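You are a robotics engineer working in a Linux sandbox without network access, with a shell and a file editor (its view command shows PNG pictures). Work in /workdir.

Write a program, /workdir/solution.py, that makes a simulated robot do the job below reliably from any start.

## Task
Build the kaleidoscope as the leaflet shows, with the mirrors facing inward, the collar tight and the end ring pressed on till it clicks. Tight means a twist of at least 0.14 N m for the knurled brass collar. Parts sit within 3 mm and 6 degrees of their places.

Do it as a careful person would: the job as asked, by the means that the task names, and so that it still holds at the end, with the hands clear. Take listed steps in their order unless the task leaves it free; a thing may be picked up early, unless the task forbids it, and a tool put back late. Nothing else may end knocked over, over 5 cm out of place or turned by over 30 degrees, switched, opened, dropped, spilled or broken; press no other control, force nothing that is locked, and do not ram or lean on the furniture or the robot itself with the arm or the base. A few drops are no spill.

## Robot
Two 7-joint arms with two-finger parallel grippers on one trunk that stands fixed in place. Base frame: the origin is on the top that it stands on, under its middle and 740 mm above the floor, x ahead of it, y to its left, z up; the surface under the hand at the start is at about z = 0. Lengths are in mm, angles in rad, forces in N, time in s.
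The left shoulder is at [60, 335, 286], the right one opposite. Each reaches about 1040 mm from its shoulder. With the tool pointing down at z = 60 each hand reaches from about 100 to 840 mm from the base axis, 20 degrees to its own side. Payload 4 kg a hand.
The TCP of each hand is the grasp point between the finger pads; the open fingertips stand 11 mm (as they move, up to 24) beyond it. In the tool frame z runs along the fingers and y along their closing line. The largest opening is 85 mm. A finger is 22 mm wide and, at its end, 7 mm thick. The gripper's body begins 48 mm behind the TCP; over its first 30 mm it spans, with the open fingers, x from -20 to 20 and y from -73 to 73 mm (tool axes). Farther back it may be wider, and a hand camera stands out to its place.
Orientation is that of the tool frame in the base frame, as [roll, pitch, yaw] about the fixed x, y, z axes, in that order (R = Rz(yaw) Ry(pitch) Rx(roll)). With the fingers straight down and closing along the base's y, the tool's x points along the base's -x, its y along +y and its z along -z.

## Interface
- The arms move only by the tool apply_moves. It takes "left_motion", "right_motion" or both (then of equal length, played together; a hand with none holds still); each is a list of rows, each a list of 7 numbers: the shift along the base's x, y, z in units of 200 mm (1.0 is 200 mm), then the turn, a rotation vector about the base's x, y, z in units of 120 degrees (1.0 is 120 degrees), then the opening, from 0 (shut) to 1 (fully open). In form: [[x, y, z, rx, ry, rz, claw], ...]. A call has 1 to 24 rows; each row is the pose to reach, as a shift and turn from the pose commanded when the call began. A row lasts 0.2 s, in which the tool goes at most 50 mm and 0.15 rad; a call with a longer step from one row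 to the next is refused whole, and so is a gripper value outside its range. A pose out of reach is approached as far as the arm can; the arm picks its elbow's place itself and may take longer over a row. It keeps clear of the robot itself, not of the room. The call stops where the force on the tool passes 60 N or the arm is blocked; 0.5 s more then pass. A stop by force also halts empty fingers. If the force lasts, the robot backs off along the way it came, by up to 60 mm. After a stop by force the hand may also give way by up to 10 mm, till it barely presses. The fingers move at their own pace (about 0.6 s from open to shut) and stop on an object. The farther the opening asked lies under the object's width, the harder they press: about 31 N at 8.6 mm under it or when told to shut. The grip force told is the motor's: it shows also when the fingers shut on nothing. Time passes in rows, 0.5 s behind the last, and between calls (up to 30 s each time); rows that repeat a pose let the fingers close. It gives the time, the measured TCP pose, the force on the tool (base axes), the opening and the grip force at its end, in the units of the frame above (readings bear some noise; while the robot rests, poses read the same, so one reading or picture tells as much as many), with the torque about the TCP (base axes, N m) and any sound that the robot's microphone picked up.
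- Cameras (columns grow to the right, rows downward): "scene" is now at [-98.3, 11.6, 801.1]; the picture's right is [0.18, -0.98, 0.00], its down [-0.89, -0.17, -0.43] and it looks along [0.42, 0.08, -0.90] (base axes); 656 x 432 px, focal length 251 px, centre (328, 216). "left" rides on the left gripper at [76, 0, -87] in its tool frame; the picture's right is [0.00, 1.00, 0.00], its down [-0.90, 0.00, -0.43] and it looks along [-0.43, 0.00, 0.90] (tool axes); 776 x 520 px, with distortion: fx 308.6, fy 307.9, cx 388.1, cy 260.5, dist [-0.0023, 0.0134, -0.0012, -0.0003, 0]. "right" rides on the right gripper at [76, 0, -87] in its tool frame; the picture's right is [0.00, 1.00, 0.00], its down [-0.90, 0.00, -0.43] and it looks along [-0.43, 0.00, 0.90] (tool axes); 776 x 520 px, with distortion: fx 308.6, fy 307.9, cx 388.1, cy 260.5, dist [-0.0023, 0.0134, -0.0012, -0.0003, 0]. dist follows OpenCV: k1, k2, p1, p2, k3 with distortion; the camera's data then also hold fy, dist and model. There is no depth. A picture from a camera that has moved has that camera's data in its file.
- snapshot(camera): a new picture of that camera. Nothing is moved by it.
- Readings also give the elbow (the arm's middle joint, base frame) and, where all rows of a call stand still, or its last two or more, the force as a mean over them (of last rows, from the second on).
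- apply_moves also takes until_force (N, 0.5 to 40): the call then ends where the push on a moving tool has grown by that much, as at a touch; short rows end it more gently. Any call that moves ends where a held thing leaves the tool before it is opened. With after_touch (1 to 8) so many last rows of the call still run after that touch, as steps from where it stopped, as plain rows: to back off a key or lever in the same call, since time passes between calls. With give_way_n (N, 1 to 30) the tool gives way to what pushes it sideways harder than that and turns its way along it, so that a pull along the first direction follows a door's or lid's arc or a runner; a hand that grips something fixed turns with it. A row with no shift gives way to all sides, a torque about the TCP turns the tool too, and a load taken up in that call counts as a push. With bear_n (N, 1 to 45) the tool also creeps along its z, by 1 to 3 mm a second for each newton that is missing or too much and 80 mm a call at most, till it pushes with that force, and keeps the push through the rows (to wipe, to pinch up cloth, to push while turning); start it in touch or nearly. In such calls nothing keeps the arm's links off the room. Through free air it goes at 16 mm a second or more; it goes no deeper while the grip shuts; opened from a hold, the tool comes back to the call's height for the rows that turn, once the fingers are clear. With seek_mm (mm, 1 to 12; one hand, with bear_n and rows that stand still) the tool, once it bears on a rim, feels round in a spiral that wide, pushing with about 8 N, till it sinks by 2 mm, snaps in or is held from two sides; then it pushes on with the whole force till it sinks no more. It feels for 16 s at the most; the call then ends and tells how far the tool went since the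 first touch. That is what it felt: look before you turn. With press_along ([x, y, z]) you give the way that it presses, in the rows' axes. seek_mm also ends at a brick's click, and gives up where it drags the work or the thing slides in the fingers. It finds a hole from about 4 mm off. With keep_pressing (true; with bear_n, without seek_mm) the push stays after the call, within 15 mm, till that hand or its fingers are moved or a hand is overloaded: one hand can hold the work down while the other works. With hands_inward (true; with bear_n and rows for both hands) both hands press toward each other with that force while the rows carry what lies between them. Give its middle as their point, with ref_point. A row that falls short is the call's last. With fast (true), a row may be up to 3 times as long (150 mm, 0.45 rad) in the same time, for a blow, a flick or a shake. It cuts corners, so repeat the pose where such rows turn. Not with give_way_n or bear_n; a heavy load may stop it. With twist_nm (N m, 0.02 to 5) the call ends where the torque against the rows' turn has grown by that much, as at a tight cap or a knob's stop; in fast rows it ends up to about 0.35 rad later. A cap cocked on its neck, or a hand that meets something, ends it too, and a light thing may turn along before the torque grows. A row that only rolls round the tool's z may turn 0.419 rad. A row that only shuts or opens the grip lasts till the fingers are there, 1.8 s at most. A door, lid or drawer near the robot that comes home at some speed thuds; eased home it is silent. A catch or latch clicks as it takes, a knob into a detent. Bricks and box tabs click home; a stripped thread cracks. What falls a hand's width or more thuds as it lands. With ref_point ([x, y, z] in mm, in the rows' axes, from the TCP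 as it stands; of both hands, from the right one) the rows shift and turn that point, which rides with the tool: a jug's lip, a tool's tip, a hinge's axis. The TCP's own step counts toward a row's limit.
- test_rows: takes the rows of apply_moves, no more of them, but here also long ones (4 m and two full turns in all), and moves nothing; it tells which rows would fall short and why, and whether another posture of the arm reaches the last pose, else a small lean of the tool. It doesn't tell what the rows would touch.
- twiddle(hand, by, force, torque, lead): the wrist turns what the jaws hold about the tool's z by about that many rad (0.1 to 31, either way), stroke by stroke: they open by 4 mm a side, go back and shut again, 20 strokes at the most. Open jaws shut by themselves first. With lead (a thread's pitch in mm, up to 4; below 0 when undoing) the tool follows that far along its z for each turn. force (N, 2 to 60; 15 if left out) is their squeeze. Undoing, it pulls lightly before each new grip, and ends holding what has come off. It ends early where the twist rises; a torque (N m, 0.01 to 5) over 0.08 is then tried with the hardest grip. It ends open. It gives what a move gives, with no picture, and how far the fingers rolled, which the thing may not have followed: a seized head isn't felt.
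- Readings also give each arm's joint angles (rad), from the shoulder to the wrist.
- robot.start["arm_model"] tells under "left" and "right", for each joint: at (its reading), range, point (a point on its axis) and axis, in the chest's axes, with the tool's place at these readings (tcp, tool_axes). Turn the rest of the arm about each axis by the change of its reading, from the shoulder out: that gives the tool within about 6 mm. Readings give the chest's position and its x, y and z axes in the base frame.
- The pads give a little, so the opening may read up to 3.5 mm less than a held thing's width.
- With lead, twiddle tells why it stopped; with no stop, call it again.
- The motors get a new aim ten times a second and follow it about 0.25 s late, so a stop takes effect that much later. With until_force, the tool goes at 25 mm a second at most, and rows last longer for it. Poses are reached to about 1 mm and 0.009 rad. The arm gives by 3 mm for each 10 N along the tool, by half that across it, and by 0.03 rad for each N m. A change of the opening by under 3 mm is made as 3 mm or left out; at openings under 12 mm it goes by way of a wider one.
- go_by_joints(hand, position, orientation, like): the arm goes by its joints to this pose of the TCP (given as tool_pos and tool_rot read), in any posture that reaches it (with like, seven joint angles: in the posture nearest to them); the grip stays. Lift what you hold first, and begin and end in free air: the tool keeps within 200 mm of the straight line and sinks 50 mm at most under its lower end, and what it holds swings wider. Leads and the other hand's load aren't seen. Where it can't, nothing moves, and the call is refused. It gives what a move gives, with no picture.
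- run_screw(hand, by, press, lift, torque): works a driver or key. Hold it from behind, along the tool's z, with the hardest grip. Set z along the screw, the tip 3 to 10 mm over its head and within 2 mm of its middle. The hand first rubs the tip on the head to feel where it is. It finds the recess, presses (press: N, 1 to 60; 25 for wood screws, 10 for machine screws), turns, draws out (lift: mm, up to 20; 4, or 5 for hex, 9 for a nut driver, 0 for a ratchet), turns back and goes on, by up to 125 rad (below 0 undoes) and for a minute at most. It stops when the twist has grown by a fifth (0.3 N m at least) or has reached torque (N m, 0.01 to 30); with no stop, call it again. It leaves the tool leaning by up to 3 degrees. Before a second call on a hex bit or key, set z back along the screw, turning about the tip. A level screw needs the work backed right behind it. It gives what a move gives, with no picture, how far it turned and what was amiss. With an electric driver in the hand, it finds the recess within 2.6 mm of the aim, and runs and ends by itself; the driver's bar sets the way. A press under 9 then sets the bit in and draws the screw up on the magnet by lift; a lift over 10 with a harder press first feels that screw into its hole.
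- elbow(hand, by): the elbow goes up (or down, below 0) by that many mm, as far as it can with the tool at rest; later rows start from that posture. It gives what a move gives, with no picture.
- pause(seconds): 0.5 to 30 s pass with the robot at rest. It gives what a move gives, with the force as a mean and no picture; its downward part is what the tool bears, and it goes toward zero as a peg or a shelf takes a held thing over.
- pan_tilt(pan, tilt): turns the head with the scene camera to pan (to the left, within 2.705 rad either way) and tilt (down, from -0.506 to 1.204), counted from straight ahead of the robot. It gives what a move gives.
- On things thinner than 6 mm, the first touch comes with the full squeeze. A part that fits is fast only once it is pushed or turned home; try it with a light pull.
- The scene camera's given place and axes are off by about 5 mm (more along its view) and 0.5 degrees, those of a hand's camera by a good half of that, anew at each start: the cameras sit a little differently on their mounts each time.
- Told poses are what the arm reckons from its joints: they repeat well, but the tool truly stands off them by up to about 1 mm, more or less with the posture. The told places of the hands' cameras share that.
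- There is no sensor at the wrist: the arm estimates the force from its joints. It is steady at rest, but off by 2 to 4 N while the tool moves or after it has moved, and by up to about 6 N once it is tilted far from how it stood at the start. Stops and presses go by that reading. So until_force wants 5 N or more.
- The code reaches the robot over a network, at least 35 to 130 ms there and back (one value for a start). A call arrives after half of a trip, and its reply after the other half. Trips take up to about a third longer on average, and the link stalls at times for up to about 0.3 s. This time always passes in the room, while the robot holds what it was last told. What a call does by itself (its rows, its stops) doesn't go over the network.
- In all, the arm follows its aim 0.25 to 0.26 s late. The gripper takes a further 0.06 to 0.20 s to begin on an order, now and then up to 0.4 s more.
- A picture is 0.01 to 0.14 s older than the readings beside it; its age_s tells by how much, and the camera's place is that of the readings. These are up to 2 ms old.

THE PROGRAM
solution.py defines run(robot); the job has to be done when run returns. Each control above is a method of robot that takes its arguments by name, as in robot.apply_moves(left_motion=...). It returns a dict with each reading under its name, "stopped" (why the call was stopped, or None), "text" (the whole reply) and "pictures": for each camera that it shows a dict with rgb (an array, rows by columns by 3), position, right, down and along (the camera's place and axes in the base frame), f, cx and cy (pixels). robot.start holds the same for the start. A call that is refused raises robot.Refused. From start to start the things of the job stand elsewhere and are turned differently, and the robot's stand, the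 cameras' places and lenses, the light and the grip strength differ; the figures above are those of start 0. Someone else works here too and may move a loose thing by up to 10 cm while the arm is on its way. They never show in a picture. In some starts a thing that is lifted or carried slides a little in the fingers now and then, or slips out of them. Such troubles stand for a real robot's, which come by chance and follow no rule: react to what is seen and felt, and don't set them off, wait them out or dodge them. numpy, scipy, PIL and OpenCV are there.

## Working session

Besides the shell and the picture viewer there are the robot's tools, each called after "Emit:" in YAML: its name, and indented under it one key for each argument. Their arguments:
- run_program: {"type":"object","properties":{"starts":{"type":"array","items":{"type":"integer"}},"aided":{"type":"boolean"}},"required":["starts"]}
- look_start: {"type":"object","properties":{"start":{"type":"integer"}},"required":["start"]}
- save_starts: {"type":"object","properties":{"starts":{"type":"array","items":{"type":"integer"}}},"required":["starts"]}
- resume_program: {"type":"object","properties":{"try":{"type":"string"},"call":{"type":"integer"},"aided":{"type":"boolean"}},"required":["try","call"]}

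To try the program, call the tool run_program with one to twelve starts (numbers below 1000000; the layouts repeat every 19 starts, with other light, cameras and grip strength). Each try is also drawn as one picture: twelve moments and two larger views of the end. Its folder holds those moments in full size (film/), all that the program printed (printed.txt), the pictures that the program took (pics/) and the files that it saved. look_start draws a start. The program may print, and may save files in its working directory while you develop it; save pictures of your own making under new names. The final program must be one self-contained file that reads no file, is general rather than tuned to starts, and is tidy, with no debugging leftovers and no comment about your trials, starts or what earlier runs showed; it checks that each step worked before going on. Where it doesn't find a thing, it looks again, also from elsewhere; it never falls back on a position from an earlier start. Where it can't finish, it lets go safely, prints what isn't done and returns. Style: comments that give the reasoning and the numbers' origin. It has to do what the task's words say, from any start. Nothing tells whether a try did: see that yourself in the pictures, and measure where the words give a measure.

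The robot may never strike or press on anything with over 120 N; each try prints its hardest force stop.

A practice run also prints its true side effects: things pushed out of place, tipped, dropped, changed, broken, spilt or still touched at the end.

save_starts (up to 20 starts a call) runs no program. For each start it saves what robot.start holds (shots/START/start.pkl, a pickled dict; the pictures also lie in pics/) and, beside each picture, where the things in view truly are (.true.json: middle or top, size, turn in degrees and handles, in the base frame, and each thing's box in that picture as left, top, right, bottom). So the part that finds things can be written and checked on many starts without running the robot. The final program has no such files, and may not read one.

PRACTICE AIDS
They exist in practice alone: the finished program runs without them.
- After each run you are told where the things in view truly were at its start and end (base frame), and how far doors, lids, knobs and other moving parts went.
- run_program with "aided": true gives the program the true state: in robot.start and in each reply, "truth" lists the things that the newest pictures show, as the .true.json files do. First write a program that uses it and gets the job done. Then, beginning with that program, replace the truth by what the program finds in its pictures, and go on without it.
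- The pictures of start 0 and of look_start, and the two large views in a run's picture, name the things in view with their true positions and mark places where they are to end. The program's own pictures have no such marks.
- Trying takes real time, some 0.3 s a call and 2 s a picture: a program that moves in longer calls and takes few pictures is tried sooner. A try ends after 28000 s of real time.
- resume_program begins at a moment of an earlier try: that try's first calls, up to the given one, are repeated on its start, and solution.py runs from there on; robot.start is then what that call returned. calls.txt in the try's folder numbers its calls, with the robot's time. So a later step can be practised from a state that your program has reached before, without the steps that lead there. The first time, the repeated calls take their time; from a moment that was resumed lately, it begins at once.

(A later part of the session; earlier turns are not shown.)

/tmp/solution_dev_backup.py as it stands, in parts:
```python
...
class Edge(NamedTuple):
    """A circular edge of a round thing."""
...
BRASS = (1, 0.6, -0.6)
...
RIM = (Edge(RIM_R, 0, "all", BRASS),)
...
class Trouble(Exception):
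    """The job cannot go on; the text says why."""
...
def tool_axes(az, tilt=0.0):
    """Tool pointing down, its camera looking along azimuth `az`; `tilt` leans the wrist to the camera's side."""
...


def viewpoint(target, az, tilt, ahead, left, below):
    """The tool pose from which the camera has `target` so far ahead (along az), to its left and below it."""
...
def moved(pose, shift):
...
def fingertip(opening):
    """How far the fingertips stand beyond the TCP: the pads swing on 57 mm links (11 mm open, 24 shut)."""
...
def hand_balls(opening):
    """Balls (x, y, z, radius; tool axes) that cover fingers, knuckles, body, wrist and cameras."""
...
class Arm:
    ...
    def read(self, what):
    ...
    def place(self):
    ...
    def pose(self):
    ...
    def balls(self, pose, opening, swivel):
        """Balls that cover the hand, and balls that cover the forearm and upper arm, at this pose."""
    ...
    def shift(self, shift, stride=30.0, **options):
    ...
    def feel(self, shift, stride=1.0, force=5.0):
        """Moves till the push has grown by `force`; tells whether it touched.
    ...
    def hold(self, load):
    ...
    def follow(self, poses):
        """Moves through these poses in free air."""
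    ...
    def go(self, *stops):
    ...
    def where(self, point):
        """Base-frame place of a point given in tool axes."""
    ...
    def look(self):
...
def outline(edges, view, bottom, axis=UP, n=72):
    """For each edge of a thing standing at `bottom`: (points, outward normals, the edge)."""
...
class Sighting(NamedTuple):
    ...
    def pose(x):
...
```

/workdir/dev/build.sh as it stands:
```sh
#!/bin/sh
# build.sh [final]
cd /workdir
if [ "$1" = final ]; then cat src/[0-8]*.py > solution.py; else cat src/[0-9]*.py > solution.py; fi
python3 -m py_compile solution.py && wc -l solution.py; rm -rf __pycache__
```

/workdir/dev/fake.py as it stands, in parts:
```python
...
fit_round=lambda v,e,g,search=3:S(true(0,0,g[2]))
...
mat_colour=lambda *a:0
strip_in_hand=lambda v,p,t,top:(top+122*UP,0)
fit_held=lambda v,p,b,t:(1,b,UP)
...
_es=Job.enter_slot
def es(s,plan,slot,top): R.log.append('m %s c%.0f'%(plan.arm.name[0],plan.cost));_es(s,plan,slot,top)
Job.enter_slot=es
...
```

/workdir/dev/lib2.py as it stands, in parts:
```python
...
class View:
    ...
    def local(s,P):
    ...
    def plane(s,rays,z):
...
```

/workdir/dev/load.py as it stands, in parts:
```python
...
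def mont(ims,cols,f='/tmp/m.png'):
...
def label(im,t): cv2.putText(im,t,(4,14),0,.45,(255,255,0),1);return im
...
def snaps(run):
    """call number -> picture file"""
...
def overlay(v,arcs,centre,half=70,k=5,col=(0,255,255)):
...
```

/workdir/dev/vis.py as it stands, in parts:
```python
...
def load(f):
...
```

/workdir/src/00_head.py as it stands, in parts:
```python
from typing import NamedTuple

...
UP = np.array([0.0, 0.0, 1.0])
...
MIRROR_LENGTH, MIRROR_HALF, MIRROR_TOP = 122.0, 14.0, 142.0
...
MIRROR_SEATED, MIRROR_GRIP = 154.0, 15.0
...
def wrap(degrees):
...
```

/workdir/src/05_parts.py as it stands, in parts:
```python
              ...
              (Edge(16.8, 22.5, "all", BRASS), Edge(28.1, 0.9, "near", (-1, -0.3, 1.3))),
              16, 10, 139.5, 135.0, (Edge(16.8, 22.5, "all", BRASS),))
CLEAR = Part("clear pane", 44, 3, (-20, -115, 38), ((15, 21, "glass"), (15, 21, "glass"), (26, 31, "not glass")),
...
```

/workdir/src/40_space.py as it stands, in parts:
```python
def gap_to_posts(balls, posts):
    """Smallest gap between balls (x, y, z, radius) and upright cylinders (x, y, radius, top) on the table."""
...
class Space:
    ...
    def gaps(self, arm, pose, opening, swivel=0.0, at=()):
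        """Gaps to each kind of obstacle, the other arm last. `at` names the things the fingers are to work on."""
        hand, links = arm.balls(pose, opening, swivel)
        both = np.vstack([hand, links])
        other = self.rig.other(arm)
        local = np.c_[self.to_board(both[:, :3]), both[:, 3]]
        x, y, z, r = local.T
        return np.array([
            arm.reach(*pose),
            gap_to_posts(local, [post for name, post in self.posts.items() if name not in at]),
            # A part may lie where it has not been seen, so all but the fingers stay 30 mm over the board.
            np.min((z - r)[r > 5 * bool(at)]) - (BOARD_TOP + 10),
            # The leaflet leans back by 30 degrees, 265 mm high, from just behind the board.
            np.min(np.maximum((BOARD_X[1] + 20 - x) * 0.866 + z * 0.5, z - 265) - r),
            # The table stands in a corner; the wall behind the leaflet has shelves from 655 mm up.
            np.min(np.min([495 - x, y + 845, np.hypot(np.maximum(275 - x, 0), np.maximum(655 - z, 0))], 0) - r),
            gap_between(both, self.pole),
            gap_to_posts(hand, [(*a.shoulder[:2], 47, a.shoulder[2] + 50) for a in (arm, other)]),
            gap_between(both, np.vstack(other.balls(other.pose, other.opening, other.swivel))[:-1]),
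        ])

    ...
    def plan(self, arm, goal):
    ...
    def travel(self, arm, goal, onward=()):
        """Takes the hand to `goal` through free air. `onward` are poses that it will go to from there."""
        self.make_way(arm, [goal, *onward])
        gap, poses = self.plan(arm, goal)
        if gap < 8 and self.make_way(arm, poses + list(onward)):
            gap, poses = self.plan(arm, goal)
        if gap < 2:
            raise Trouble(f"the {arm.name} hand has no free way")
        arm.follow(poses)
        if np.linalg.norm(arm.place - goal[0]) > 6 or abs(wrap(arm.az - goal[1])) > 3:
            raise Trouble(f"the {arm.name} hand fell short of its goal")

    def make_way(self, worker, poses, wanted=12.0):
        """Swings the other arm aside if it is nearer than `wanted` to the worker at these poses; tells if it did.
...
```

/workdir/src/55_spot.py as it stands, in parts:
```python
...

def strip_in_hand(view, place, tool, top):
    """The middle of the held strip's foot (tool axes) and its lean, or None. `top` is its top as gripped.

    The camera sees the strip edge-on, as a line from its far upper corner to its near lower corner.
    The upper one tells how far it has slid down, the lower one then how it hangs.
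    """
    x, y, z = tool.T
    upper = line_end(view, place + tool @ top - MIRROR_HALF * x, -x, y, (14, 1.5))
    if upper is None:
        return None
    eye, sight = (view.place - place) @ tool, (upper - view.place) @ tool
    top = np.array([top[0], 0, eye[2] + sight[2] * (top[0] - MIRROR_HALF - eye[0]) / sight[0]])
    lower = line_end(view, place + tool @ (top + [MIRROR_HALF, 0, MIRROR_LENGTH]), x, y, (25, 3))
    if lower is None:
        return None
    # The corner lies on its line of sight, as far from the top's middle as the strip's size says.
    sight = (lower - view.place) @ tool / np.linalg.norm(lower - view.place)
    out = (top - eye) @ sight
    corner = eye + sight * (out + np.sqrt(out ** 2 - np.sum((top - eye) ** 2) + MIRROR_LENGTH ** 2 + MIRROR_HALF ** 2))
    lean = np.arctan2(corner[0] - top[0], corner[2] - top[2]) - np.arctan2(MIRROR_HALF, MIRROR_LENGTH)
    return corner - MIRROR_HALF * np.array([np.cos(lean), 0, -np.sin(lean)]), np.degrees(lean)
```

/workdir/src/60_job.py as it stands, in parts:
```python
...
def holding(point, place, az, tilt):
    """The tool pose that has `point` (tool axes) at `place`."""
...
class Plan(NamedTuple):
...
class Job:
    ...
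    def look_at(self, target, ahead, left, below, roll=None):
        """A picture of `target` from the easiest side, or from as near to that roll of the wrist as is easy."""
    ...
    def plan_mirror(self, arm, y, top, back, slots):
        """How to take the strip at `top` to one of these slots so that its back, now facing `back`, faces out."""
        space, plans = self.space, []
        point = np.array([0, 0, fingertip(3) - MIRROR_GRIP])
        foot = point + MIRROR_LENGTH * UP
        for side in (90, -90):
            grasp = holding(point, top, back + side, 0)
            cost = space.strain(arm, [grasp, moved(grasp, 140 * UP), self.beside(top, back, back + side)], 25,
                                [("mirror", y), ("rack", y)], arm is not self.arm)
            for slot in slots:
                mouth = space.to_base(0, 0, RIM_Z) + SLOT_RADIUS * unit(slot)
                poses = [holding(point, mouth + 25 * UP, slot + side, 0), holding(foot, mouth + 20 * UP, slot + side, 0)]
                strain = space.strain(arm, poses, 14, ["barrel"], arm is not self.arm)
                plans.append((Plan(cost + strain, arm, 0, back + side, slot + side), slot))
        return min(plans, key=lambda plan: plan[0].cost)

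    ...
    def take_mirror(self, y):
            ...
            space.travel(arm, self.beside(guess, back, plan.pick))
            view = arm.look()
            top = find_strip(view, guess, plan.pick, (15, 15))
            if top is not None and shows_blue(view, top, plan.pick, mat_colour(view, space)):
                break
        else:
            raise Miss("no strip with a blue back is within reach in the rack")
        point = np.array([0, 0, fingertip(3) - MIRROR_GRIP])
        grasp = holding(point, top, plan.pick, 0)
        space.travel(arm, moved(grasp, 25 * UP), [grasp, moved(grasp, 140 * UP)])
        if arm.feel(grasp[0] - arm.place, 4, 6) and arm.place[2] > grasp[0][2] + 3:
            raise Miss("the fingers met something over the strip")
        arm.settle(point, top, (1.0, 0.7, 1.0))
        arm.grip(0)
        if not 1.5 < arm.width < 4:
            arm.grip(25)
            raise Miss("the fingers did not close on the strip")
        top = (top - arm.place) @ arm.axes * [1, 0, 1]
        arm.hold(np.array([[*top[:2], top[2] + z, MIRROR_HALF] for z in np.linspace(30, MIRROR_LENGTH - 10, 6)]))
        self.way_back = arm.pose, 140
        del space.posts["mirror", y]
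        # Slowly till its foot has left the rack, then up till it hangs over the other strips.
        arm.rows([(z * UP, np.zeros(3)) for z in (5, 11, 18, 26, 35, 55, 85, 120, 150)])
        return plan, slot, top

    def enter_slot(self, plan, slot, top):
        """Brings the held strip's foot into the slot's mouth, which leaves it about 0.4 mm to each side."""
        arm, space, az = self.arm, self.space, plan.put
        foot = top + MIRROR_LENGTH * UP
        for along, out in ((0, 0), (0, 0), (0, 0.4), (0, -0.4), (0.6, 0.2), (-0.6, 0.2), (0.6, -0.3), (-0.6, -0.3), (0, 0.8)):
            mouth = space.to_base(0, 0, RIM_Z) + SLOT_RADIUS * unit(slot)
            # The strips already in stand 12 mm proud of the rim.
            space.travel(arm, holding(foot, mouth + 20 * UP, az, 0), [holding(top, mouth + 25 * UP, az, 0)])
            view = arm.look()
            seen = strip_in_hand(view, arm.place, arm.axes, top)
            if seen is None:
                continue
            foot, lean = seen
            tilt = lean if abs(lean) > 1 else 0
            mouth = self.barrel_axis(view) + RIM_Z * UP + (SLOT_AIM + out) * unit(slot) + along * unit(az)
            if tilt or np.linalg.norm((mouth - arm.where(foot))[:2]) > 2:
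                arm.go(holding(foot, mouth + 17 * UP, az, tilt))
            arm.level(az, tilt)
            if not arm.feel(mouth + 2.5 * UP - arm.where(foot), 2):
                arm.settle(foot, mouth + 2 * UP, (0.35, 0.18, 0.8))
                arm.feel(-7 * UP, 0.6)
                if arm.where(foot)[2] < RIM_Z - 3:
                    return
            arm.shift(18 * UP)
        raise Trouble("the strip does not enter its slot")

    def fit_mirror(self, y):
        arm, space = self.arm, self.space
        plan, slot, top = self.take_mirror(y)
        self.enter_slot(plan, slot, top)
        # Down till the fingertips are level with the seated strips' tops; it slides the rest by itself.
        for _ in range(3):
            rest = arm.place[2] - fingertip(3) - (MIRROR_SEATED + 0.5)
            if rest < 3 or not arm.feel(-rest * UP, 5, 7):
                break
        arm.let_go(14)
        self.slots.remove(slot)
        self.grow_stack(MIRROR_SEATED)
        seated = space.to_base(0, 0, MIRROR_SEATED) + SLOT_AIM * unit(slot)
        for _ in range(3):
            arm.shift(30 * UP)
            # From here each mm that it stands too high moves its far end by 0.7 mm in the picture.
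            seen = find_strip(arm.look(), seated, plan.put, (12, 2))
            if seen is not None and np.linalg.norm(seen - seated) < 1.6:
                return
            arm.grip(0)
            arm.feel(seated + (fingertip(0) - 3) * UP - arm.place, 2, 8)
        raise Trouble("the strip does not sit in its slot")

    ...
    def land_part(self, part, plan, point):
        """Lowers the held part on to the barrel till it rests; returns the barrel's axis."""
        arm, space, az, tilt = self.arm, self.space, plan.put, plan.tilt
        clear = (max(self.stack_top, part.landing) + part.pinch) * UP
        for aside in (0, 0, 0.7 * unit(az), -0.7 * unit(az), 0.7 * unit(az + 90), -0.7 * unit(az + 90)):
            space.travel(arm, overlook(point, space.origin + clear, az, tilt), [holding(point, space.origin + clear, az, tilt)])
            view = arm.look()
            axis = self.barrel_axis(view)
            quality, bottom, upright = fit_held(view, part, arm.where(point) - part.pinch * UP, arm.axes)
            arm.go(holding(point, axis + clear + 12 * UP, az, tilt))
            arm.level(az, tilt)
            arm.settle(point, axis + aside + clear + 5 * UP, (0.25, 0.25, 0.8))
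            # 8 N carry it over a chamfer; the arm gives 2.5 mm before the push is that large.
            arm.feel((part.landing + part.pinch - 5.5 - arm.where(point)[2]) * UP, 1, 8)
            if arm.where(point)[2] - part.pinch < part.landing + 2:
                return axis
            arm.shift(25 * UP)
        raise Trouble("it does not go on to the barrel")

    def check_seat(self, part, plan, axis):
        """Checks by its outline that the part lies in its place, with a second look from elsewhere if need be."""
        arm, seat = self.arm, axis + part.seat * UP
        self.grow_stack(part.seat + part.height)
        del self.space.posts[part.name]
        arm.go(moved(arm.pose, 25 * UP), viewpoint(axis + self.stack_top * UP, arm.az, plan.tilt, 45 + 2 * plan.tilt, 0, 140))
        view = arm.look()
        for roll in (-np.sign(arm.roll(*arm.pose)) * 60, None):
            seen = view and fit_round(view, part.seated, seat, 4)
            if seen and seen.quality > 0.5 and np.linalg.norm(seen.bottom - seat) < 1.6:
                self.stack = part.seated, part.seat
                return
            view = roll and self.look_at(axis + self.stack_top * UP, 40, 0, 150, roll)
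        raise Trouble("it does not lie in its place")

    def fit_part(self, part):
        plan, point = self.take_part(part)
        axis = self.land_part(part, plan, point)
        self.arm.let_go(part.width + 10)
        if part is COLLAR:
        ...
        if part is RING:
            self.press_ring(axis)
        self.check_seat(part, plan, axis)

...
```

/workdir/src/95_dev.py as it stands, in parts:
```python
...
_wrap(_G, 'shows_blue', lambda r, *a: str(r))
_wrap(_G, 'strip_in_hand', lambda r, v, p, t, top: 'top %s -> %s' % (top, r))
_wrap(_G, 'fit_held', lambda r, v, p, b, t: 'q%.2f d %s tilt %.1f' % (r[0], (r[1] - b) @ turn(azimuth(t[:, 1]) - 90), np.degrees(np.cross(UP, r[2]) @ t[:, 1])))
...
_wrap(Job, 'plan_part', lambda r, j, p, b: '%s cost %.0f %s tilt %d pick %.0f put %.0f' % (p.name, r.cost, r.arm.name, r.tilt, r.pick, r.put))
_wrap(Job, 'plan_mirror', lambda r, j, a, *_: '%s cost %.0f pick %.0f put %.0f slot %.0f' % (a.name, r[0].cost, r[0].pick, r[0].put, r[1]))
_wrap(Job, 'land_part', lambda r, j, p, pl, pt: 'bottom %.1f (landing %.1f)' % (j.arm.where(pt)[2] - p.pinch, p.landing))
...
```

```bash
cd /workdir; cat > dev/t_probe.py <<'EOF'
exec(open('/workdir/dev/load.py').read())
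data,elbow,rp=pickle.load(open('/workdir/runs/022_start9/probe.pkl','rb'))
D=[d[:5] for d in data if 0<d[4]<999 and 'other arm' in d[5]][:-5]
sh=np.array([60.2,-330.1,285.6]);elbow=np.array(elbow)
def seg(p,a,b):
    t=np.clip((p-a)@(b-a)/((b-a)@(b-a)),0,1);return np.linalg.norm(p-a-t[:,None]*(b-a),axis=1)
def gap(balls,az,t,z,y,x):
    P=np.array([x,y,z])+balls[:,:3]@tool_axes(az,t).T
    return np.min(np.minimum(seg(P,sh*[1,1,0],sh),seg(P,sh,elbow))-balls[:,3])
for op in (3,50,85):
    g=np.array([gap(hand_balls(op),*d) for d in D]);print(op,g.mean(),g.std(),g.min(),g.max())
    if op==85:
        for d,v in zip(D,g): print(d,round(v),end=' | ')
def model(x): return np.array([[0,x[0],x[1],x[2]],[0,-x[0],x[1],x[2]],[x[3],0,x[4],x[5]],[0,0,x[6],x[7]]])
r=least_squares(lambda x:[gap(model(x),*d)-50 for d in D],[45,-50,30,76,-90,30,-90,50],loss='soft_l1');print('\n',r.x,r.fun.round(0))
EOF
python3 dev/t_probe.py
```

```text
3 60.100376817838935 9.493582760708287 16.003901260868375 80.26415348701397
50 57.57517172860656 9.31192365400193 16.003901260868375 80.26415348701397
85 55.33449493849365 9.415204815569032 16.003901260868375 80.26415348701397
(-60, 0, 165, -300, np.float64(177.0)) 51 | (-30, 0, 165, -300, np.float64(197.0)) 63 | (0, 0, 165, -300, np.float64(214.0)) 56 | (30, 0, 165, -300, np.float64(203.0)) 50 | (60, 0, 165, -300, np.float64(186.0)) 56 | (90, 0, 165, -300, np.float64(178.0)) 51 | (120, 0, 165, -300, np.float64(177.0)) 51 | (150, 0, 165, -300, np.float64(164.0)) 59 | (180, 0, 165, -300, np.float64(172.0)) 74 | (210, 0, 165, -300, np.float64(173.0)) 75 | (240, 0, 165, -300, np.float64(156.0)) 55 | (268, 0, 165, -300, np.float64(178.0)) 52 | (-60, 0, 190, -300, np.float64(178.0)) 52 | (-30, 0, 190, -300, np.float64(184.0)) 55 | (0, 0, 190, -300, np.float64(216.0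)) 58 | (30, 0, 190, -300, np.float64(203.0)) 50 | (60, 0, 190, -300, np.float64(171.0)) 45 | (90, 0, 190, -300, np.float64(180.0)) 53 | (120, 0, 190, -300, np.float64(178.0)) 52 | (150, 0, 190, -300, np.float64(165.0)) 60 | (180, 0, 190, -300, np.float64(173.0)) 77 | (210, 0, 190, -300, np.float64(174.0)) 78 | (240, 0, 190, -300, np.float64(160.0)) 58 | (268, 0, 190, -300, np.float64(181.0)) 55 | (-60, 0, 215, -300, np.float64(180.0)) 54 | (-30, 0, 215, -300, np.float64(170.0)) 45 | (0, 0, 215, -300, np.float64(210.0)) 55 | (30, 0, 215, -300, np.float64(198.0)) 49 | (60, 0, 215, -300, np.float64(164.0)) 43 | (90, 0, 215, -300, np.float64(182.0)) 55 | (120, 0, 215, -300, np.float64(180.0)) 54 | (150, 0, 215, -300, np.float64(165.0)) 60 | (180, 0, 215, -300, np.float64(173.0)) 79 | (210, 0, 215, -300, np.float64(174.0)) 80 | (240, 0, 215, -300, np.float64(165.0)) 62 | (268, 0, 215, -300, np.float64(183.0)) 56 | (-60, 0, 245, -300, np.float64(178.0)) 54 | (0, 0, 245, -300, np.float64(194.0)) 44 | (30, 0, 245, -300, np.float64(184.0)) 40 | (60, 0, 245, -300, np.float64(163.0)) 47 | (90, 0, 245, -300, np.float64(180.0)) 55 | (120, 0, 245, -300, np.float64(178.0)) 54 | (150, 0, 245, -300, np.float64(151.0)) 49 | (180, 0, 245, -300, np.float64(162.0)) 73 | (210, 0, 245, -300, np.float64(163.0)) 74 | (240, 0, 245, -300, np.float64(164.0)) 62 | (268, 0, 245, -300, np.float64(181.0)) 57 | (-60, 0, 275, -300, np.float64(164.0)) 44 | (30, 0, 275, -300, np.float64(153.0)) 16 | (60, 0, 275, -300, np.float64(154.0)) 43 | (90, 0, 275, -300, np.float64(165.0)) 45 | (120, 0, 275, -300, np.float64(164.0)) 44 | (240, 0, 275, -300, np.float64(155.0)) 58 | (268, 0, 275, -300, np.float64(165.0)) 46 | (90, -20, 175, -300, np.float64(168.0)) 52 | (90, -20, 195, -300, np.float64(171.0)) 55 | (90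, -20, 215, -300, np.float64(174.0)) 57 | (90, -20, 235, -300, np.float64(175.0)) 58 | (90, -20, 255, -300, np.float64(169.0)) 53 | (90, -15, 175, -300, np.float64(172.0)) 54 | (90, -15, 195, -300, np.float64(175.0)) 56 | (90, -15, 215, -300, np.float64(177.0)) 58 | (90, -15, 235, -300, np.float64(178.0)) 59 | (90, -15, 255, -300, np.float64(172.0)) 54 | (90, -10, 175, -300, np.float64(175.0)) 54 | (90, -10, 195, -300, np.float64(177.0)) 55 | (90, -10, 215, -300, np.float64(180.0)) 58 | (90, -10, 235, -300, np.float64(180.0)) 59 | (90, -10, 255, -300, np.float64(174.0)) 54 | (90, 10, 175, -300, np.float64(180.0)) 49 | (268, -10, 175, -300, np.float64(181.0)) 50 | (268, 10, 175, -300, np.float64(175.0)) 55 | (268, 10, 195, -300, np.float64(177.0)) 57 | (268, 10, 215, -300, np.float64(179.0)) 58 | (268, 10, 235, -300, np.float64(180.0)) 60 | (268, 10, 255, -300, np.float64(174.0)) 55 | (268, 15, 175, -300, np.float64(171.0)) 54 | (268, 15, 195, -300, np.float64(174.0)) 57 | (268, 15, 215, -300, np.float64(177.0)) 59 | (268, 15, 235, -300, np.float64(178.0)) 60 | (268, 15, 255, -300, np.float64(171.0)) 54 | 
 [  46.24  -44.8    29.25   69.52 -175.24   44.11  -87.78   61.92] [ -2.  11.   2.  -4.  10.  -2.  -2.  -4.   4.   5. -12.  -1.  -1.   3.   7.   0.  -0.   0.  -1.  -3.   5.   6.  -8.   2.   1.  -5.   5.  -0.  -3.   2.   1.  -2.   6.
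   7.  -2.   4.  -1.  -6.  -9.   1.   0.  -1. -11.  -0.   1.   2.   2. -11. -34.  -4. -10. -11.  -3.  -9.  -3.  -0.   2.   3.  -1.  -2.   1.   3.   4.  -1.  -1.   1.
   3.   3.  -1.  -2.  -1.   0.   2.   4.   5.   0.  -1.   1.   4.   5.  -0.]
```

```bash
cd /workdir; python3 - <<'EOF'
import re
def sub(f, a, b, n=1):
    s=open(f).read(); assert s.count(a)>=1, (f,a); open(f,'w').write(s.replace(a,b) if n==0 else s.replace(a,b,n))
sub('src/40_space.py','''        x, y, z, r = local.T
''','''        x, y, z, r = local.T
        # The robot keeps its hands off its shoulders as if they were open and rounder, with a margin of its own.
        bulk = np.vstack([hand_balls(85), [0, 0, -88, 54]])
        bulk[:, :3] = pose[0] + bulk[:, :3] @ tool_axes(*pose[1:]).T
''')
sub('src/40_space.py','''gap_to_posts(hand, [(*a.shoulder[:2], 47, a.shoulder[2] + 50) for a in (arm, other)]),''',
'''3 * gap_to_posts(bulk, [(*a.shoulder[:2], 58, a.shoulder[2] + 45) for a in (arm, other)]),''')
sub('src/40_space.py','''        gap, poses = self.plan(arm, goal)
        if gap < 8 and self.make_way(arm, poses + list(onward)):
            gap, poses = self.plan(arm, goal)
        if gap < 2:
            raise Trouble(f"the {arm.name} hand has no free way")
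        arm.follow(poses)
        if np.linalg.norm(arm.place - goal[0]) > 6 or abs(wrap(arm.az - goal[1])) > 3:
            raise Trouble(f"the {arm.name} hand fell short of its goal")
''','''        for _ in range(3):
            gap, poses = self.plan(arm, goal)
            if gap < 8 and self.make_way(arm, poses + list(onward)):
                gap, poses = self.plan(arm, goal)
            if gap >= 2:
                arm.follow(poses)
                if np.linalg.norm(arm.place - goal[0]) < 6 and abs(wrap(arm.az - goal[1])) < 3:
                    return
            # The robot's own limits are only modelled here; from higher up there are other ways.
            arm.shift(np.clip(310 - arm.place[2], 0, 50) * UP)
        raise Trouble(f"the {arm.name} hand finds no free way")
''')
sub('src/55_spot.py','''def strip_in_hand(view, place, tool, top):
    """The middle of the held strip's foot (tool axes) and its lean, or None. `top` is its top as gripped.
''','''def strip_in_hand(view, place, tool, top, tilt):
    """The middle of the held strip's foot (tool axes) and the tilt that sets it upright, or None.

    `top` (tool axes) and `tilt` tell how it was gripped.
''')
sub('src/55_spot.py','''gripped.

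    The camera sees''','''gripped.
    The camera sees''')
sub('src/55_spot.py','''    x, y, z = tool.T
    upper =''','''    hang = tool_axes(0, tilt).T @ tool_axes(0)
    tool, top = tool @ hang, top @ hang
    x, y, z = tool.T
    upper =''')
sub('src/55_spot.py','''    return corner - MIRROR_HALF * np.array([np.cos(lean), 0, -np.sin(lean)]), np.degrees(lean)''',
'''    return hang @ (corner - MIRROR_HALF * np.array([np.cos(lean), 0, -np.sin(lean)])), tilt + np.degrees(lean)''')
f='src/60_job.py'
sub(f,'''        foot = point + MIRROR_LENGTH * UP
        for side in (90, -90):
            grasp = holding(point, top, back + side, 0)
''','''        # The fingers must close across the strip, but the hand is free to tilt in its plane.
        for side, tilt in product((90, -90), (0, 20, -20)):
            grasp = holding(point, top, back + side, tilt)
''')
sub(f,'''                poses = [holding(point, mouth + 25 * UP, slot + side, 0), holding(foot, mouth + 20 * UP, slot + side, 0)]
                strain = space.strain(arm, poses, 14, ["barrel"], arm is not self.arm)
                plans.append((Plan(cost + strain, arm, 0, back + side, slot + side), slot))
''','''                poses = [holding(point, mouth + z * UP, slot + side, tilt) for z in (28, 90, MIRROR_LENGTH + 20)]
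                strain = space.strain(arm, poses, 14, ["barrel"], arm is not self.arm)
                plans.append((Plan(cost + strain + 3 * abs(tilt), arm, tilt, back + side, slot + side), slot))
''')
sub(f,"grasp = holding(point, top, plan.pick, 0)","grasp = holding(point, top, plan.pick, plan.tilt)")
sub(f,'''        top = (top - arm.place) @ arm.axes * [1, 0, 1]
        arm.hold(np.array([[*top[:2], top[2] + z, MIRROR_HALF] for z in np.linspace(30, MIRROR_LENGTH - 10, 6)]))
''','''        strip = (top - np.linspace(0, MIRROR_LENGTH - 10, 8)[:, None] * UP - arm.place) @ arm.axes * [1, 0, 1]
        arm.hold(np.c_[strip[2:], np.full(6, MIRROR_HALF)])
''')
sub(f,"        return plan, slot, top\n","        return plan, slot, strip[0]\n")
sub(f,'''        arm, space, az = self.arm, self.space, plan.put
        foot = top + MIRROR_LENGTH * UP
''','''        arm, space, az, tilt = self.arm, self.space, plan.put, plan.tilt
        foot = top - MIRROR_LENGTH * UP @ tool_axes(az, tilt)
''')
sub(f,"space.travel(arm, holding(foot, mouth + 20 * UP, az, 0), [holding(top, mouth + 25 * UP, az, 0)])","space.travel(arm, holding(foot, mouth + 20 * UP, az, tilt), [holding(top, mouth + 28 * UP, az, tilt)])")
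sub(f,"strip_in_hand(view, arm.place, arm.axes, top)","strip_in_hand(view, arm.place, arm.axes, top, plan.tilt)")
sub(f,'''            foot, lean = seen
            tilt = lean if abs(lean) > 1 else 0
''','''            # A lean of under a degree may be the picture's error, and the slot's play takes it.
            foot, tilt = seen[0], seen[1] if abs(seen[1] - plan.tilt) > 1 else plan.tilt
''')
sub(f,"if tilt or np.linalg.norm(","if abs(tilt - arm.tilt) > 1 or np.linalg.norm(")
sub(f,"rest = arm.place[2] - fingertip(3) - (MIRROR_SEATED + 0.5)","rest = min(arm.where([x, 0, fingertip(3)])[2] for x in (-11, 11)) - (MIRROR_SEATED + 0.5)")
sub(f,"arm.feel(seated + (fingertip(0) - 3) * UP - arm.place, 2, 8)","arm.feel(seated - 3 * UP - arm.where([0, 0, fingertip(0)]), 2, 8)")
sub(f,'''        arm.go(moved(arm.pose, 25 * UP), viewpoint(axis + self.stack_top * UP, arm.az, plan.tilt, 45 + 2 * plan.tilt, 0, 140))
        view = arm.look()
        for roll in (-np.sign(arm.roll(*arm.pose)) * 60, None):
            seen = view and fit_round(view, part.seated, seat, 4)
''','''        arm.shift(25 * UP)
        for roll in (None, 0, 90, -90):
            view = self.look_at(axis + self.stack_top * UP, 40, 0, 150, roll)
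            seen = view and fit_round(view, part.seated, seat, 4)
''')
sub(f,'''            view = roll and self.look_at(axis + self.stack_top * UP, 40, 0, 150, roll)
''','')
sub(f,"def check_seat(self, part, plan, axis):","def check_seat(self, part, axis):")
sub(f,"self.check_seat(part, plan, axis)","self.check_seat(part, axis)")
sub(f,"with a second look from elsewhere if need be","with further looks from elsewhere if need be")
sub('src/00_head.py',"from typing import","from itertools import product\nfrom typing import")
sub('src/95_dev.py',"lambda r, v, p, t, top: 'top","lambda r, v, p, t, top, tilt: 'top")
sub('src/95_dev.py',"'%s cost %.0f pick %.0f put %.0f slot %.0f' % (a.name, r[0].cost,","'%s cost %.0f tilt %d pick %.0f put %.0f slot %.0f' % (a.name, r[0].cost, r[0].tilt,")
sub('dev/fake.py',"strip_in_hand=lambda v,p,t,top:(top+122*UP,0)","strip_in_hand=lambda v,p,t,top,tl:(top-122*UP@tool_axes(0,tl),tl)")
sub('dev/fake.py',"'m %s c%.0f'%(plan.arm.name[0],plan.cost)","'m %s t%d c%.0f'%(plan.arm.name[0],plan.tilt,plan.cost)")
EOF
dev/build.sh; python3 dev/fake.py 0 1 5 6 2 9 14 15 17 | cut -c1-420
```

```text
1432 solution.py
start 0 The kaleidoscope is built.
   t 288 cpu 3 [ 25.  99.  99.  40. 184.  44. 179. 144.] q7 147 m l t0 c4 | m l t0 c7 | m l t0 c13 | colla l t0 c0 | twiddle 150 from roll 90 | clear l t5 c7 | chip  l t0 c2 | frost l t0 c0 | end r l t0 c1
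start 1 The kaleidoscope is built.
   t 288 cpu 3 [ 26.  99.  99.  40. 185.  44. 179.  36.] q7 150 m l t0 c4 | m l t0 c7 | m l t0 c13 | colla l t0 c0 | twiddle 150 from roll 90 | clear l t5 c7 | chip  l t0 c2 | frost l t0 c0 | end r l t0 c1
start 5 The kaleidoscope is built.
   t 290 cpu 3 [ 26.  99.  99.  44. 184.  47. 115. 232.] q7 151 m l t0 c4 | m l t0 c8 | m l t0 c14 | colla l t0 c0 | twiddle 150 from roll 70 | clear l t20 c22 | chip  l t15 c18 | frost l t0 c0 | end r l t0 c0
start 6 The kaleidoscope is built.
   t 290 cpu 3 [ 25.  99.  99.  44. 184.  46. 112.  39.] q7 149 m l t0 c4 | m l t0 c8 | m l t0 c14 | colla l t0 c0 | twiddle 150 from roll 70 | clear l t20 c23 | chip  l t15 c18 | frost l t0 c0 | end r l t0 c0
start 2 The kaleidoscope is built.
   t 362 cpu 7 [ 5. 99. 99.  9. 16. 62.  6. 21.] q7 167 WAY [-204. -644.  334.] | m l t0 c9 | m l t0 c67 | m l t20 c110 | colla l t0 c11 | twiddle 120 from roll 140 | clear l t20 c56 | chip  r t20 c64 | WAY [110.  85. 290.] | chip  r t20 c31 | frost r t5 c11 | end r r t0 c8
start 9 The kaleidoscope is built.
   t 356 cpu 7 [ 6. 99. 99.  8. 15. 62.  5. 22.] q7 167 WAY [ 192. -542.  393.] | m l t0 c9 | m l t0 c67 | m l t20 c112 | colla l t0 c11 | twiddle 120 from roll 140 | clear l t20 c56 | chip  r t20 c67 | WAY [110.  85. 290.] | chip  r t20 c32 | frost r t5 c11 | end r r t0 c7
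start 14 The kaleidoscope is built.
   t 360 cpu 7 [ 6. 99. 99.  8. 16. 62.  6. 21.] q7 170 WAY [-121. -698.  306.] | m l t0 c9 | m l t0 c68 | m l t20 c109 | colla l t0 c11 | twiddle 120 from roll 140 | clear l t20 c55 | chip  r t20 c64 | WAY [110.  85. 290.] | chip  r t20 c31 | frost r t5 c10 | end r r t0 c7
start 15 The kaleidoscope is built.
   t 365 cpu 7 [ 5. 99. 99.  9. 13. 62.  5. 19.] q7 214 WAY [ 355. -479.  350.] | ELBOW | m l t0 c9 | m l t0 c67 | m l t20 c110 | colla l t0 c14 | twiddle 120 from roll 140 | clear l t20 c56 | chip  r t20 c68 | WAY [110.  85. 290.] | ELBOW | chip  r t20 c32 | frost r t5 c11 | end r r t0 c7
start 17 The kaleidoscope is built.
   t 355 cpu 7 [ 6. 99. 99.  8. 16. 62.  6. 20.] q7 170 WAY [ 172. -554.  395.] | m l t0 c9 | m l t0 c66 | m l t20 c113 | colla l t0 c11 | twiddle 120 from roll 140 | clear l t20 c56 | chip  r t20 c65 | WAY [110.  85. 290.] | chip  r t20 c32 | frost r t5 c11 | end r r t0 c7
```

```bash
cd /workdir; cat > dev/t_seat.py <<'EOF'
exec(open('/workdir/dev/load.py').read())
ims=[]
for run in sys.argv[1:]:
    V=pickle.load(open(run+'/vision.pkl','rb'));S=snaps(run)
    looks={v['call']:v for v in V if v['kind']=='look'}
    for v in V:
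        if v['kind']=='fit_round' and v['args'][1][2]>100 and v['args'][1][2]!=142:
            m=looks[v['call']]['mount'];w=view(S[v['call']],np.zeros(6) if m is None else m)
            edges=[Edge(*e) for e in v['args'][0]];s=fit_round(w,edges,v['args'][1],4)
            im=overlay(w,[(outline(edges,w,s.bottom,n=36),(0,255,255))],s.bottom+edges[0].height*UP,half=80,k=2)
            ims.append(label(im,'%d z%.0f q%.2f g%.2f'%(v['call'],s.bottom[2],s.quality,s.growth)))
mont(ims,4)
EOF
python3 dev/t_seat.py runs/019_start1 runs/020_start9
```

```text
Traceback (most recent call last):
  File "/workdir/dev/t_seat.py", line 4, in <module>
    V=pickle.load(open(run+'/vision.pkl','rb'));S=snaps(run)
                  ~~~~^^^^^^^^^^^^^^^^^^^^^^^^
FileNotFoundError: [Errno 2] No such file or directory: 'runs/019_start1/vision.pkl'
```

```bash
cd /workdir; python3 dev/t_seat.py runs/020_start9; python3 - <<'EOF'
import cv2
im=cv2.imread('/tmp/m.png');cv2.imwrite('/tmp/m.png',cv2.resize(im[:,:330],None,fx=2,fy=2))
EOF
```

```text
(no output)
```

View /tmp/m.png

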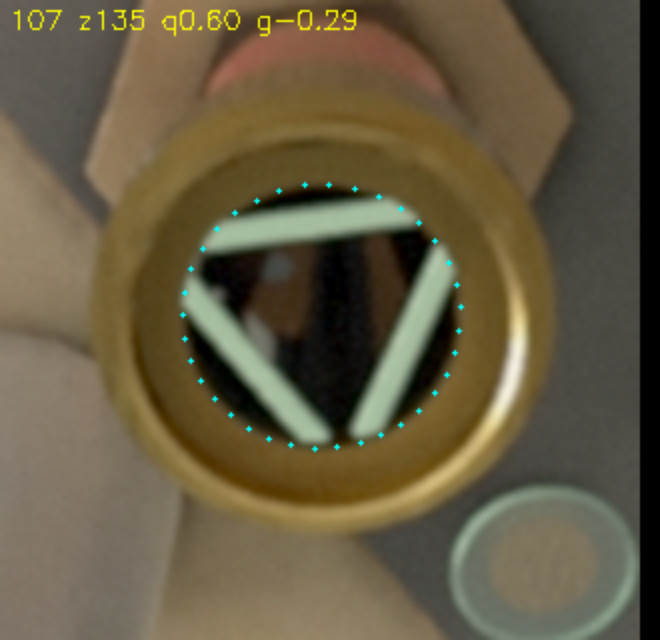

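```bash
cd /workdir; python3 - <<'EOF'
exec(open('/workdir/dev/load.py').read())
run='runs/020_start9'
V=pickle.load(open(run+'/vision.pkl','rb'));S=snaps(run)
looks={v['call']:v for v in V if v['kind']=='look'}
w=view(S[107],looks[107]['mount'])
for sense in (BRASS,(1,0,-1),(1,0,-1.3),(1,.3,-1.2)):
    s=fit_round(w,(Edge(16.8,22.5,'all',sense),),[190.6,-300.1,135],4);print(sense,s.bottom,s.quality,s.growth)
run='runs/019_start1';S=snaps(run)
EOF
grep -n "calibrate\|fit_round\|snap" runs/019_start1/printed.txt | cut -c1-140 | tail -42
```

```text
(1, 0.6, -0.6) [ 190.59 -299.98  135.  ] 0.5972222222222222 -0.28866968817018024
(1, 0, -1) [ 190.55 -299.97  135.  ] 0.7916666666666666 -0.1822944917709758
(1, 0, -1.3) [ 190.35 -299.89  135.  ] 0.5555555555555556 -0.28694097555166476
(1, 0.3, -1.2) [ 190.53 -300.05  135.  ] 0.7361111111111112 -0.23404816232960093
87:    fit_round [276.16 218.84 142.  ] q0.82 g0.09 d [ 0.03 -0.11] 
94:#90 snap left
98:#92 snap left
99:    fit_round [452.54 282.9   20.  ] q0.97 g0.05 d [-3.12  0.1 ] 
106:#98 snap left
107:    fit_round [276.64 219.04 142.  ] q0.92 g0.04 d [0.51 0.09] 
133:#123 snap left
134:    fit_round [276.12 219.06 135.  ] q0.74 g0.06 d [-0.52  0.02] 
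137:#125 snap left
138:    fit_round [171.17 157.75  20.  ] q0.06 g0.27 d [-1.8   2.57] 
139:    fit_round [181.03 151.91  38.  ] q1.00 g0.07 d [-0.43 -0.45] 
146:#131 snap left
147:    fit_round [276.14 219.19 135.  ] q0.76 g0.07 d [0.01 0.25] 
155:#142 snap left
156:    fit_round [276.31 218.95 157.3 ] q0.76 g-0.08 d [ 0.17 -0.24] 
159:#144 snap left
160:    fit_round [113.69  84.41  20.  ] q0.68 g0.16 d [-2.79  0.01] 
161:    fit_round [183.88 158.25  20.  ] q0.30 g-0.18 d [2.42 3.06] 
162:    fit_round [179.93  33.19  20.  ] q0.26 g0.50 d [ 5.41 -4.61] 
169:#157 snap left
170:    fit_round [276.15 218.91 157.3 ] q0.81 g0.02 d [ 0.01 -0.03] 
178:#168 snap left
179:    fit_round [276.15 218.58 160.5 ] q0.98 g0.14 d [ 0.   -0.33] 
182:#170 snap left
183:    fit_round [237.75  83.49  20.  ] q0.14 g0.24 d [-0.36  1.77] 
184:    fit_round [240.31 103.93  20.  ] q0.20 g0.45 d [-4.85 -1.84] 
185:    fit_round [228.87  60.07  20.  ] q0.17 g-0.25 d [-2.2  2.4] 
186:    fit_round [187.98 263.84   0.  ] q0.22 g-0.11 d [-3.25  5.4 ] 
187:    fit_round [234.17 -28.96   0.  ] q0.08 g-0.02 d [-4.08 -0.37] 
188:    fit_round [170.06 244.52   0.  ] q0.29 g-0.42 d [-2.81  4.49] 
189:    fit_round [244.19  88.18  38.  ] q1.00 g0.17 d [-0.98 -0.62] 
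196:#175 snap left
197:    fit_round [276.35 218.5  160.5 ] q0.99 g0.17 d [ 0.22 -0.45] 
205:#183 snap left
206:    fit_round [276.24 218.73 175.  ] q1.00 g0.52 d [-0.11  0.24] 
209:#185 snap left
210:    fit_round [176.9   20.44  20.  ] q0.93 g0.13 d [-1.89 -1.81] 
217:#190 snap left
218:    fit_round [276.23 218.52 175.  ] q1.00 g0.52 d [ 0.1  -0.42] 
225:#199 snap left
226:    fit_round [276.52 218.76 175.  ] q1.00 g0.49 d [ 0.39 -0.19] 
239:#210 L t402 n3 [277.9 218.  205.6] az-104.7 tl0.1 roll102 q7 -102 sw-1 F [-2.4, 0.1, 23.0] w 39.3 heard: snap
```

```bash
cd /workdir; python3 - <<'EOF'
exec(open('/workdir/dev/load.py').read())
import re
run='runs/019_start1';S=snaps(run)
l=[l for l in open(run+'/printed.txt') if 'calibrate' in l][0];print(l)
n=[float(x) for x in re.findall(r'-?\d+\.?\d*',l)];m=np.array(n[:3]+[x/1000 for x in n[3:6]])
for c in (123,131):
  w=view(S[c],m)
  for sense in (BRASS,(1,0,-1),(1,0.2,-1),(1,0,-.8)):
    s=fit_round(w,(Edge(16.8,22.5,'all',sense),),[276.1,219,135],4);print(sense,s.bottom,s.quality,s.growth)
EOF
```

```text
    calibrate [ 1.52 -1.4   1.08] [-2.42  3.26 -1.88] [276.13 218.94 142.  ] 0.17 

(1, 0.6, -0.6) [276.12 219.06 135.  ] 0.7361111111111112 0.05990872176457036
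(1, 0, -1) [276.06 219.08 135.  ] 0.9166666666666666 0.05251858541901772
(1, 0.2, -1) [276.06 219.06 135.  ] 0.8333333333333334 0.06617304015506491
(1, 0, -0.8) [276.07 219.05 135.  ] 0.8472222222222222 0.06344266088749158
(1, 0.6, -0.6) [276.15 219.19 135.  ] 0.7638888888888888 0.06531308397683888
(1, 0, -1) [276.16 219.19 135.  ] 0.9861111111111112 0.06588753706283271
(1, 0.2, -1) [276.15 219.17 135.  ] 0.9305555555555556 0.07826274456817346
(1, 0, -0.8) [276.15 219.17 135.  ] 0.9444444444444444 0.07819024265600767
```

```bash
cd /workdir; sed -i 's/16, 10, 139.5, 135.0, (Edge(16.8, 22.5, "all", BRASS),))/16, 10, 139.5, 135.0, (Edge(16.8, 22.5, "all", (1, 0, -1)),))/' src/05_parts.py; dev/build.sh
```

```text
1432 solution.py
```

Emit:
run_program:
  starts: [2]

```text
start 2: the program ran to its end; ended at 36 s after 24 calls; force stops 0; side effects: none; picture: runs/023_start2/film.png
truly, at the start (base frame, mm): mirror strip middle [165.0, -65.0, 81.0], turned -90.0 degrees; mirror strip middle [165.0, -130.0, 81.0], turned -90.0 degrees; mirror strip middle [165.0, -195.0, 81.0], turned -90.0 degrees; frosted round pane middle [260.0, -415.0, 40.0], turned 0.0 degrees; knurled brass collar middle [270.0, -130.0, 35.0], turned 0.0 degrees; red end ring middle [260.0, -510.0, 32.0], turned 0.0 degrees; kaleidoscope leaflet middle [483.0, -409.0, 133.0], turned -94.0 degrees
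truly, at the end (base frame, mm): mirror strip middle [165.0, -65.0, 81.0], turned -90.0 degrees; mirror strip middle [165.0, -130.0, 81.0], turned -90.0 degrees; mirror strip middle [165.0, -195.0, 81.0], turned -90.0 degrees; clear round pane middle [170.0, -415.0, 40.0], turned 0.0 degrees; glass chip dish middle [170.0, -510.0, 28.0], turned 0.0 degrees; frosted round pane middle [260.0, -415.0, 40.0], turned 0.0 degrees; knurled brass collar middle [270.0, -130.0, 35.0], turned 0.0 degrees; red end ring middle [260.0, -510.0, 32.0], turned 0.0 degrees; kaleidoscope barrel middle [190.0, -300.0, 81.0], turned -90.0 degrees; kaleidoscope work board middle [225.0, -300.0, 24.0], turned -90.0 degrees; kaleidoscope leaflet middle [483.0, -409.0, 133.0], turned -94.0 degrees
 sw-3 F [0.3, 0.6, 1.3] w 85.1
#7 snap left
    fit_round [ 187.57 -296.24  142.  ] q0.24 g-0.91 d [-1.   2.4] 
#8 L t16 n14 [ 214.  -224.3  225. ] az-254.7 tl-0.2 roll-0 q7 11 sw15 F [-0.1, 0.9, 0.0] w 85.1
#9 snap left
    fit_round [ 191.27 -300.12  142.  ] q0.97 g-0.84 d [ 2.7  -1.48] 
#10 L t19 n14 [ 184.5 -327.2  184.9] az-149.9 tl-0.3 roll109 q7 -97 sw34 F [-0.5, 0.6, 0.4] w 85.1
#11 snap left
    fit_round [ 192.64 -298.97  142.  ] q0.54 g0.08 d [1.37 1.15] 
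#12 L t21 elbow [ 183.9 -327.7  185. ] az-150.1 tl-0.2 roll109 q7 -103 sw16 F [-1.2, -0.1, 0.6] w 85.1 left hand out of reach, approached as far as the arm can: row 1
#13 L t22 n20 [ 182.  -321.6  186.7] az-150.2 tl-0.2 roll109 q7 -102 sw15 F [-1.2, 0.9, 0.6] w 85.1 left hand out of reach, approached as far as the arm can: row 1 (row 1: the arm would meet the other arm; short by 34.0 mm and 0.0 rad)
#14 L t23 n2 [ 182.4 -321.3  236.8] az-150.1 tl-0.2 roll109 q7 -104 sw15 F [0.4, 0.8, 1.2] w 85.1
#15 L t24 n2 [ 149.8 -295.3  281.5] az-149.8 tl12.1 roll106 q7 -100 sw10 F [0.2, 0.8, 0.2] w 85.1
#16 snap left
    fit_round [ 191.51 -298.95  142.  ] q1.00 g-0.66 d [0.23 1.17] 
#17 L t29 n19 [ 183.2 -264.3  267.8] az-255.0 tl0.1 roll3 q7 -3 sw-3 F [-0.7, 0.1, 1.3] w 85.1 left hand out of reach, approached as far as the arm can: row 18 (row 18: the arm would meet the other arm; short by 9.0 mm and 0.0 rad)
#18 L t30 n2 [ 182.8 -263.9  309.5] az-255.0 tl0.2 roll3 q7 -3 sw-3 F [0.4, -0.7, 1.1] w 85.1
#19 L t31 n2 [ 182.9 -264.1  269.1] az-255.0 tl0.2 roll3 q7 -3 sw-3 F [0.8, 0.2, -0.2] w 85.1 left hand out of reach, approached as far as the arm can: row 2 (row 2: the arm would meet the other arm; short by 34.0 mm and 0.0 rad)
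#20 L t32 n2 [ 182.5 -263.8  310.6] az-255.0 tl0.2 roll3 q7 -3 sw-3 F [-0.9, 0.7, 1.2] w 85.1
#21 L t33 n2 [ 182.4 -264.4  269.2] az-255.0 tl0.2 roll3 q7 -4 sw-3 F [-0.7, -0.3, 0.5] w 85.1 left hand out of reach, approached as far as the arm can: row 2 (row 2: the arm would meet the other arm; short by 34.0 mm and 0.0 rad)
#22 L t34 n2 [ 182.2 -264.2  309.6] az-255.0 tl-0.1 roll3 q7 -4 sw-4 F [-0.1, 0.3, -0.2] w 85.1
Stopped at finding the barrel: the left hand finds no free way. Not done: finding the barrel, mirror 1, mirror 2, mirror 3, collar, clear pane, chip dish, frosted pane, end ring.
#23 L t35 n1 [ 182.5 -264.4  310. ] az-255.0 tl-0.0 roll3 q7 -4 sw-4 F [-0.4, 0.0, -0.3] w 85.1
#24 L t36 n3 [ 164.7 -178.2  309.7] az-255.0 tl-0.2 roll3 q7 -3 sw-2 F [0.1, -0.6, -0.4] w 85.1
```

```bash
cd /workdir; head -22 runs/023_start2/printed.txt | cut -c1-220; python3 - <<'EOF'
exec(open('/workdir/dev/load.py').read())
run='runs/023_start2';S=snaps(run)
st=pickle.load(open('shots/2/start.pkl','rb'))
for k in ('right_tool_pos','right_elbow','right_joint angles'): print(k,st[k])
V=pickle.load(open(run+'/vision.pkl','rb'))
ims=[]
for v in V:
    if v['kind']=='fit_round':
        w=view(S[v['call']]);s=fit_round(w,RIM,v['args'][1],v['args'][2] if len(v['args'])>2 else 8)
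        im=overlay(w,[(outline(RIM,w,s.bottom,n=36),(0,255,255))],s.bottom,half=80,k=2)
        ims.append(label(im,'%d z%.0f q%.2f g%.2f'%(v['call'],s.bottom[2],s.quality,s.growth)))
mont(ims,3)
EOF
```

```text
    find_board (array([ 190., -295.]), np.float64(0.0), np.float32(1.421108)) 
    plan_mirror left cost 16 tilt 0 pick 90 put 150 slot 60 
    plan_mirror left cost 111 tilt 20 pick 90 put 270 slot 180 
    plan_mirror left cost 61 tilt 0 pick -90 put 210 slot 300 
    plan_mirror right cost 41 tilt 0 pick 90 put 150 slot 60 
    plan_mirror right cost inf tilt 0 pick 90 put 270 slot 180 
    plan_mirror right cost 54 tilt 0 pick -90 put 210 slot 300 
#1 R t5 n18 [-203.7 -643.6  333.2] az-89.8 tl-0.0 roll-140 q7 -122 sw-22 F [0.6, -0.2, -1.8] w 85.1
    make_way MOVED 
#2 L t8 n10 [ 217.  -295.1  276. ] az-0.1 tl-0.0 roll-104 q7 104 sw-4 F [-0.6, 0.7, 1.2] w 85.1
#3 snap left
    fit_round [ 188.57 -298.64  142.  ] q0.99 g-0.73 d [-1.43 -3.64] 
#4 L t10 n3 [ 248.4 -318.6  184. ] az-0.1 tl-0.0 roll-106 q7 106 sw-4 F [-0.8, -0.4, -0.4] w 85.1
#5 snap left
    fit_round [ 188.99 -299.77  142.  ] q0.01 g-0.47 d [ 0.42 -1.12] 
#6 L t12 n2 [ 210.  -252.8  195.4] az-0.1 tl0.2 roll-104 q7 104 sw-3 F [0.3, 0.6, 1.3] w 85.1
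#7 snap left
    fit_round [ 187.57 -296.24  142.  ] q0.24 g-0.91 d [-1.   2.4] 
#8 L t16 n14 [ 214.  -224.3  225. ] az-254.7 tl-0.2 roll-0 q7 11 sw15 F [-0.1, 0.9, 0.0] w 85.1
#9 snap left
    fit_round [ 191.27 -300.12  142.  ] q0.97 g-0.84 d [ 2.7  -1.48] 
#10 L t19 n14 [ 184.5 -327.2  184.9] az-149.9 tl-0.3 roll109 q7 -97 sw34 F [-0.5, 0.6, 0.4] w 85.1
right_tool_pos [412.1, -625.8, 333.5]
right_elbow [194.8, -401.2, 678.0]
right_joint angles [-0.442, 0.365, 0.394, 1.34, -0.14, 1.463, -2.316]
```

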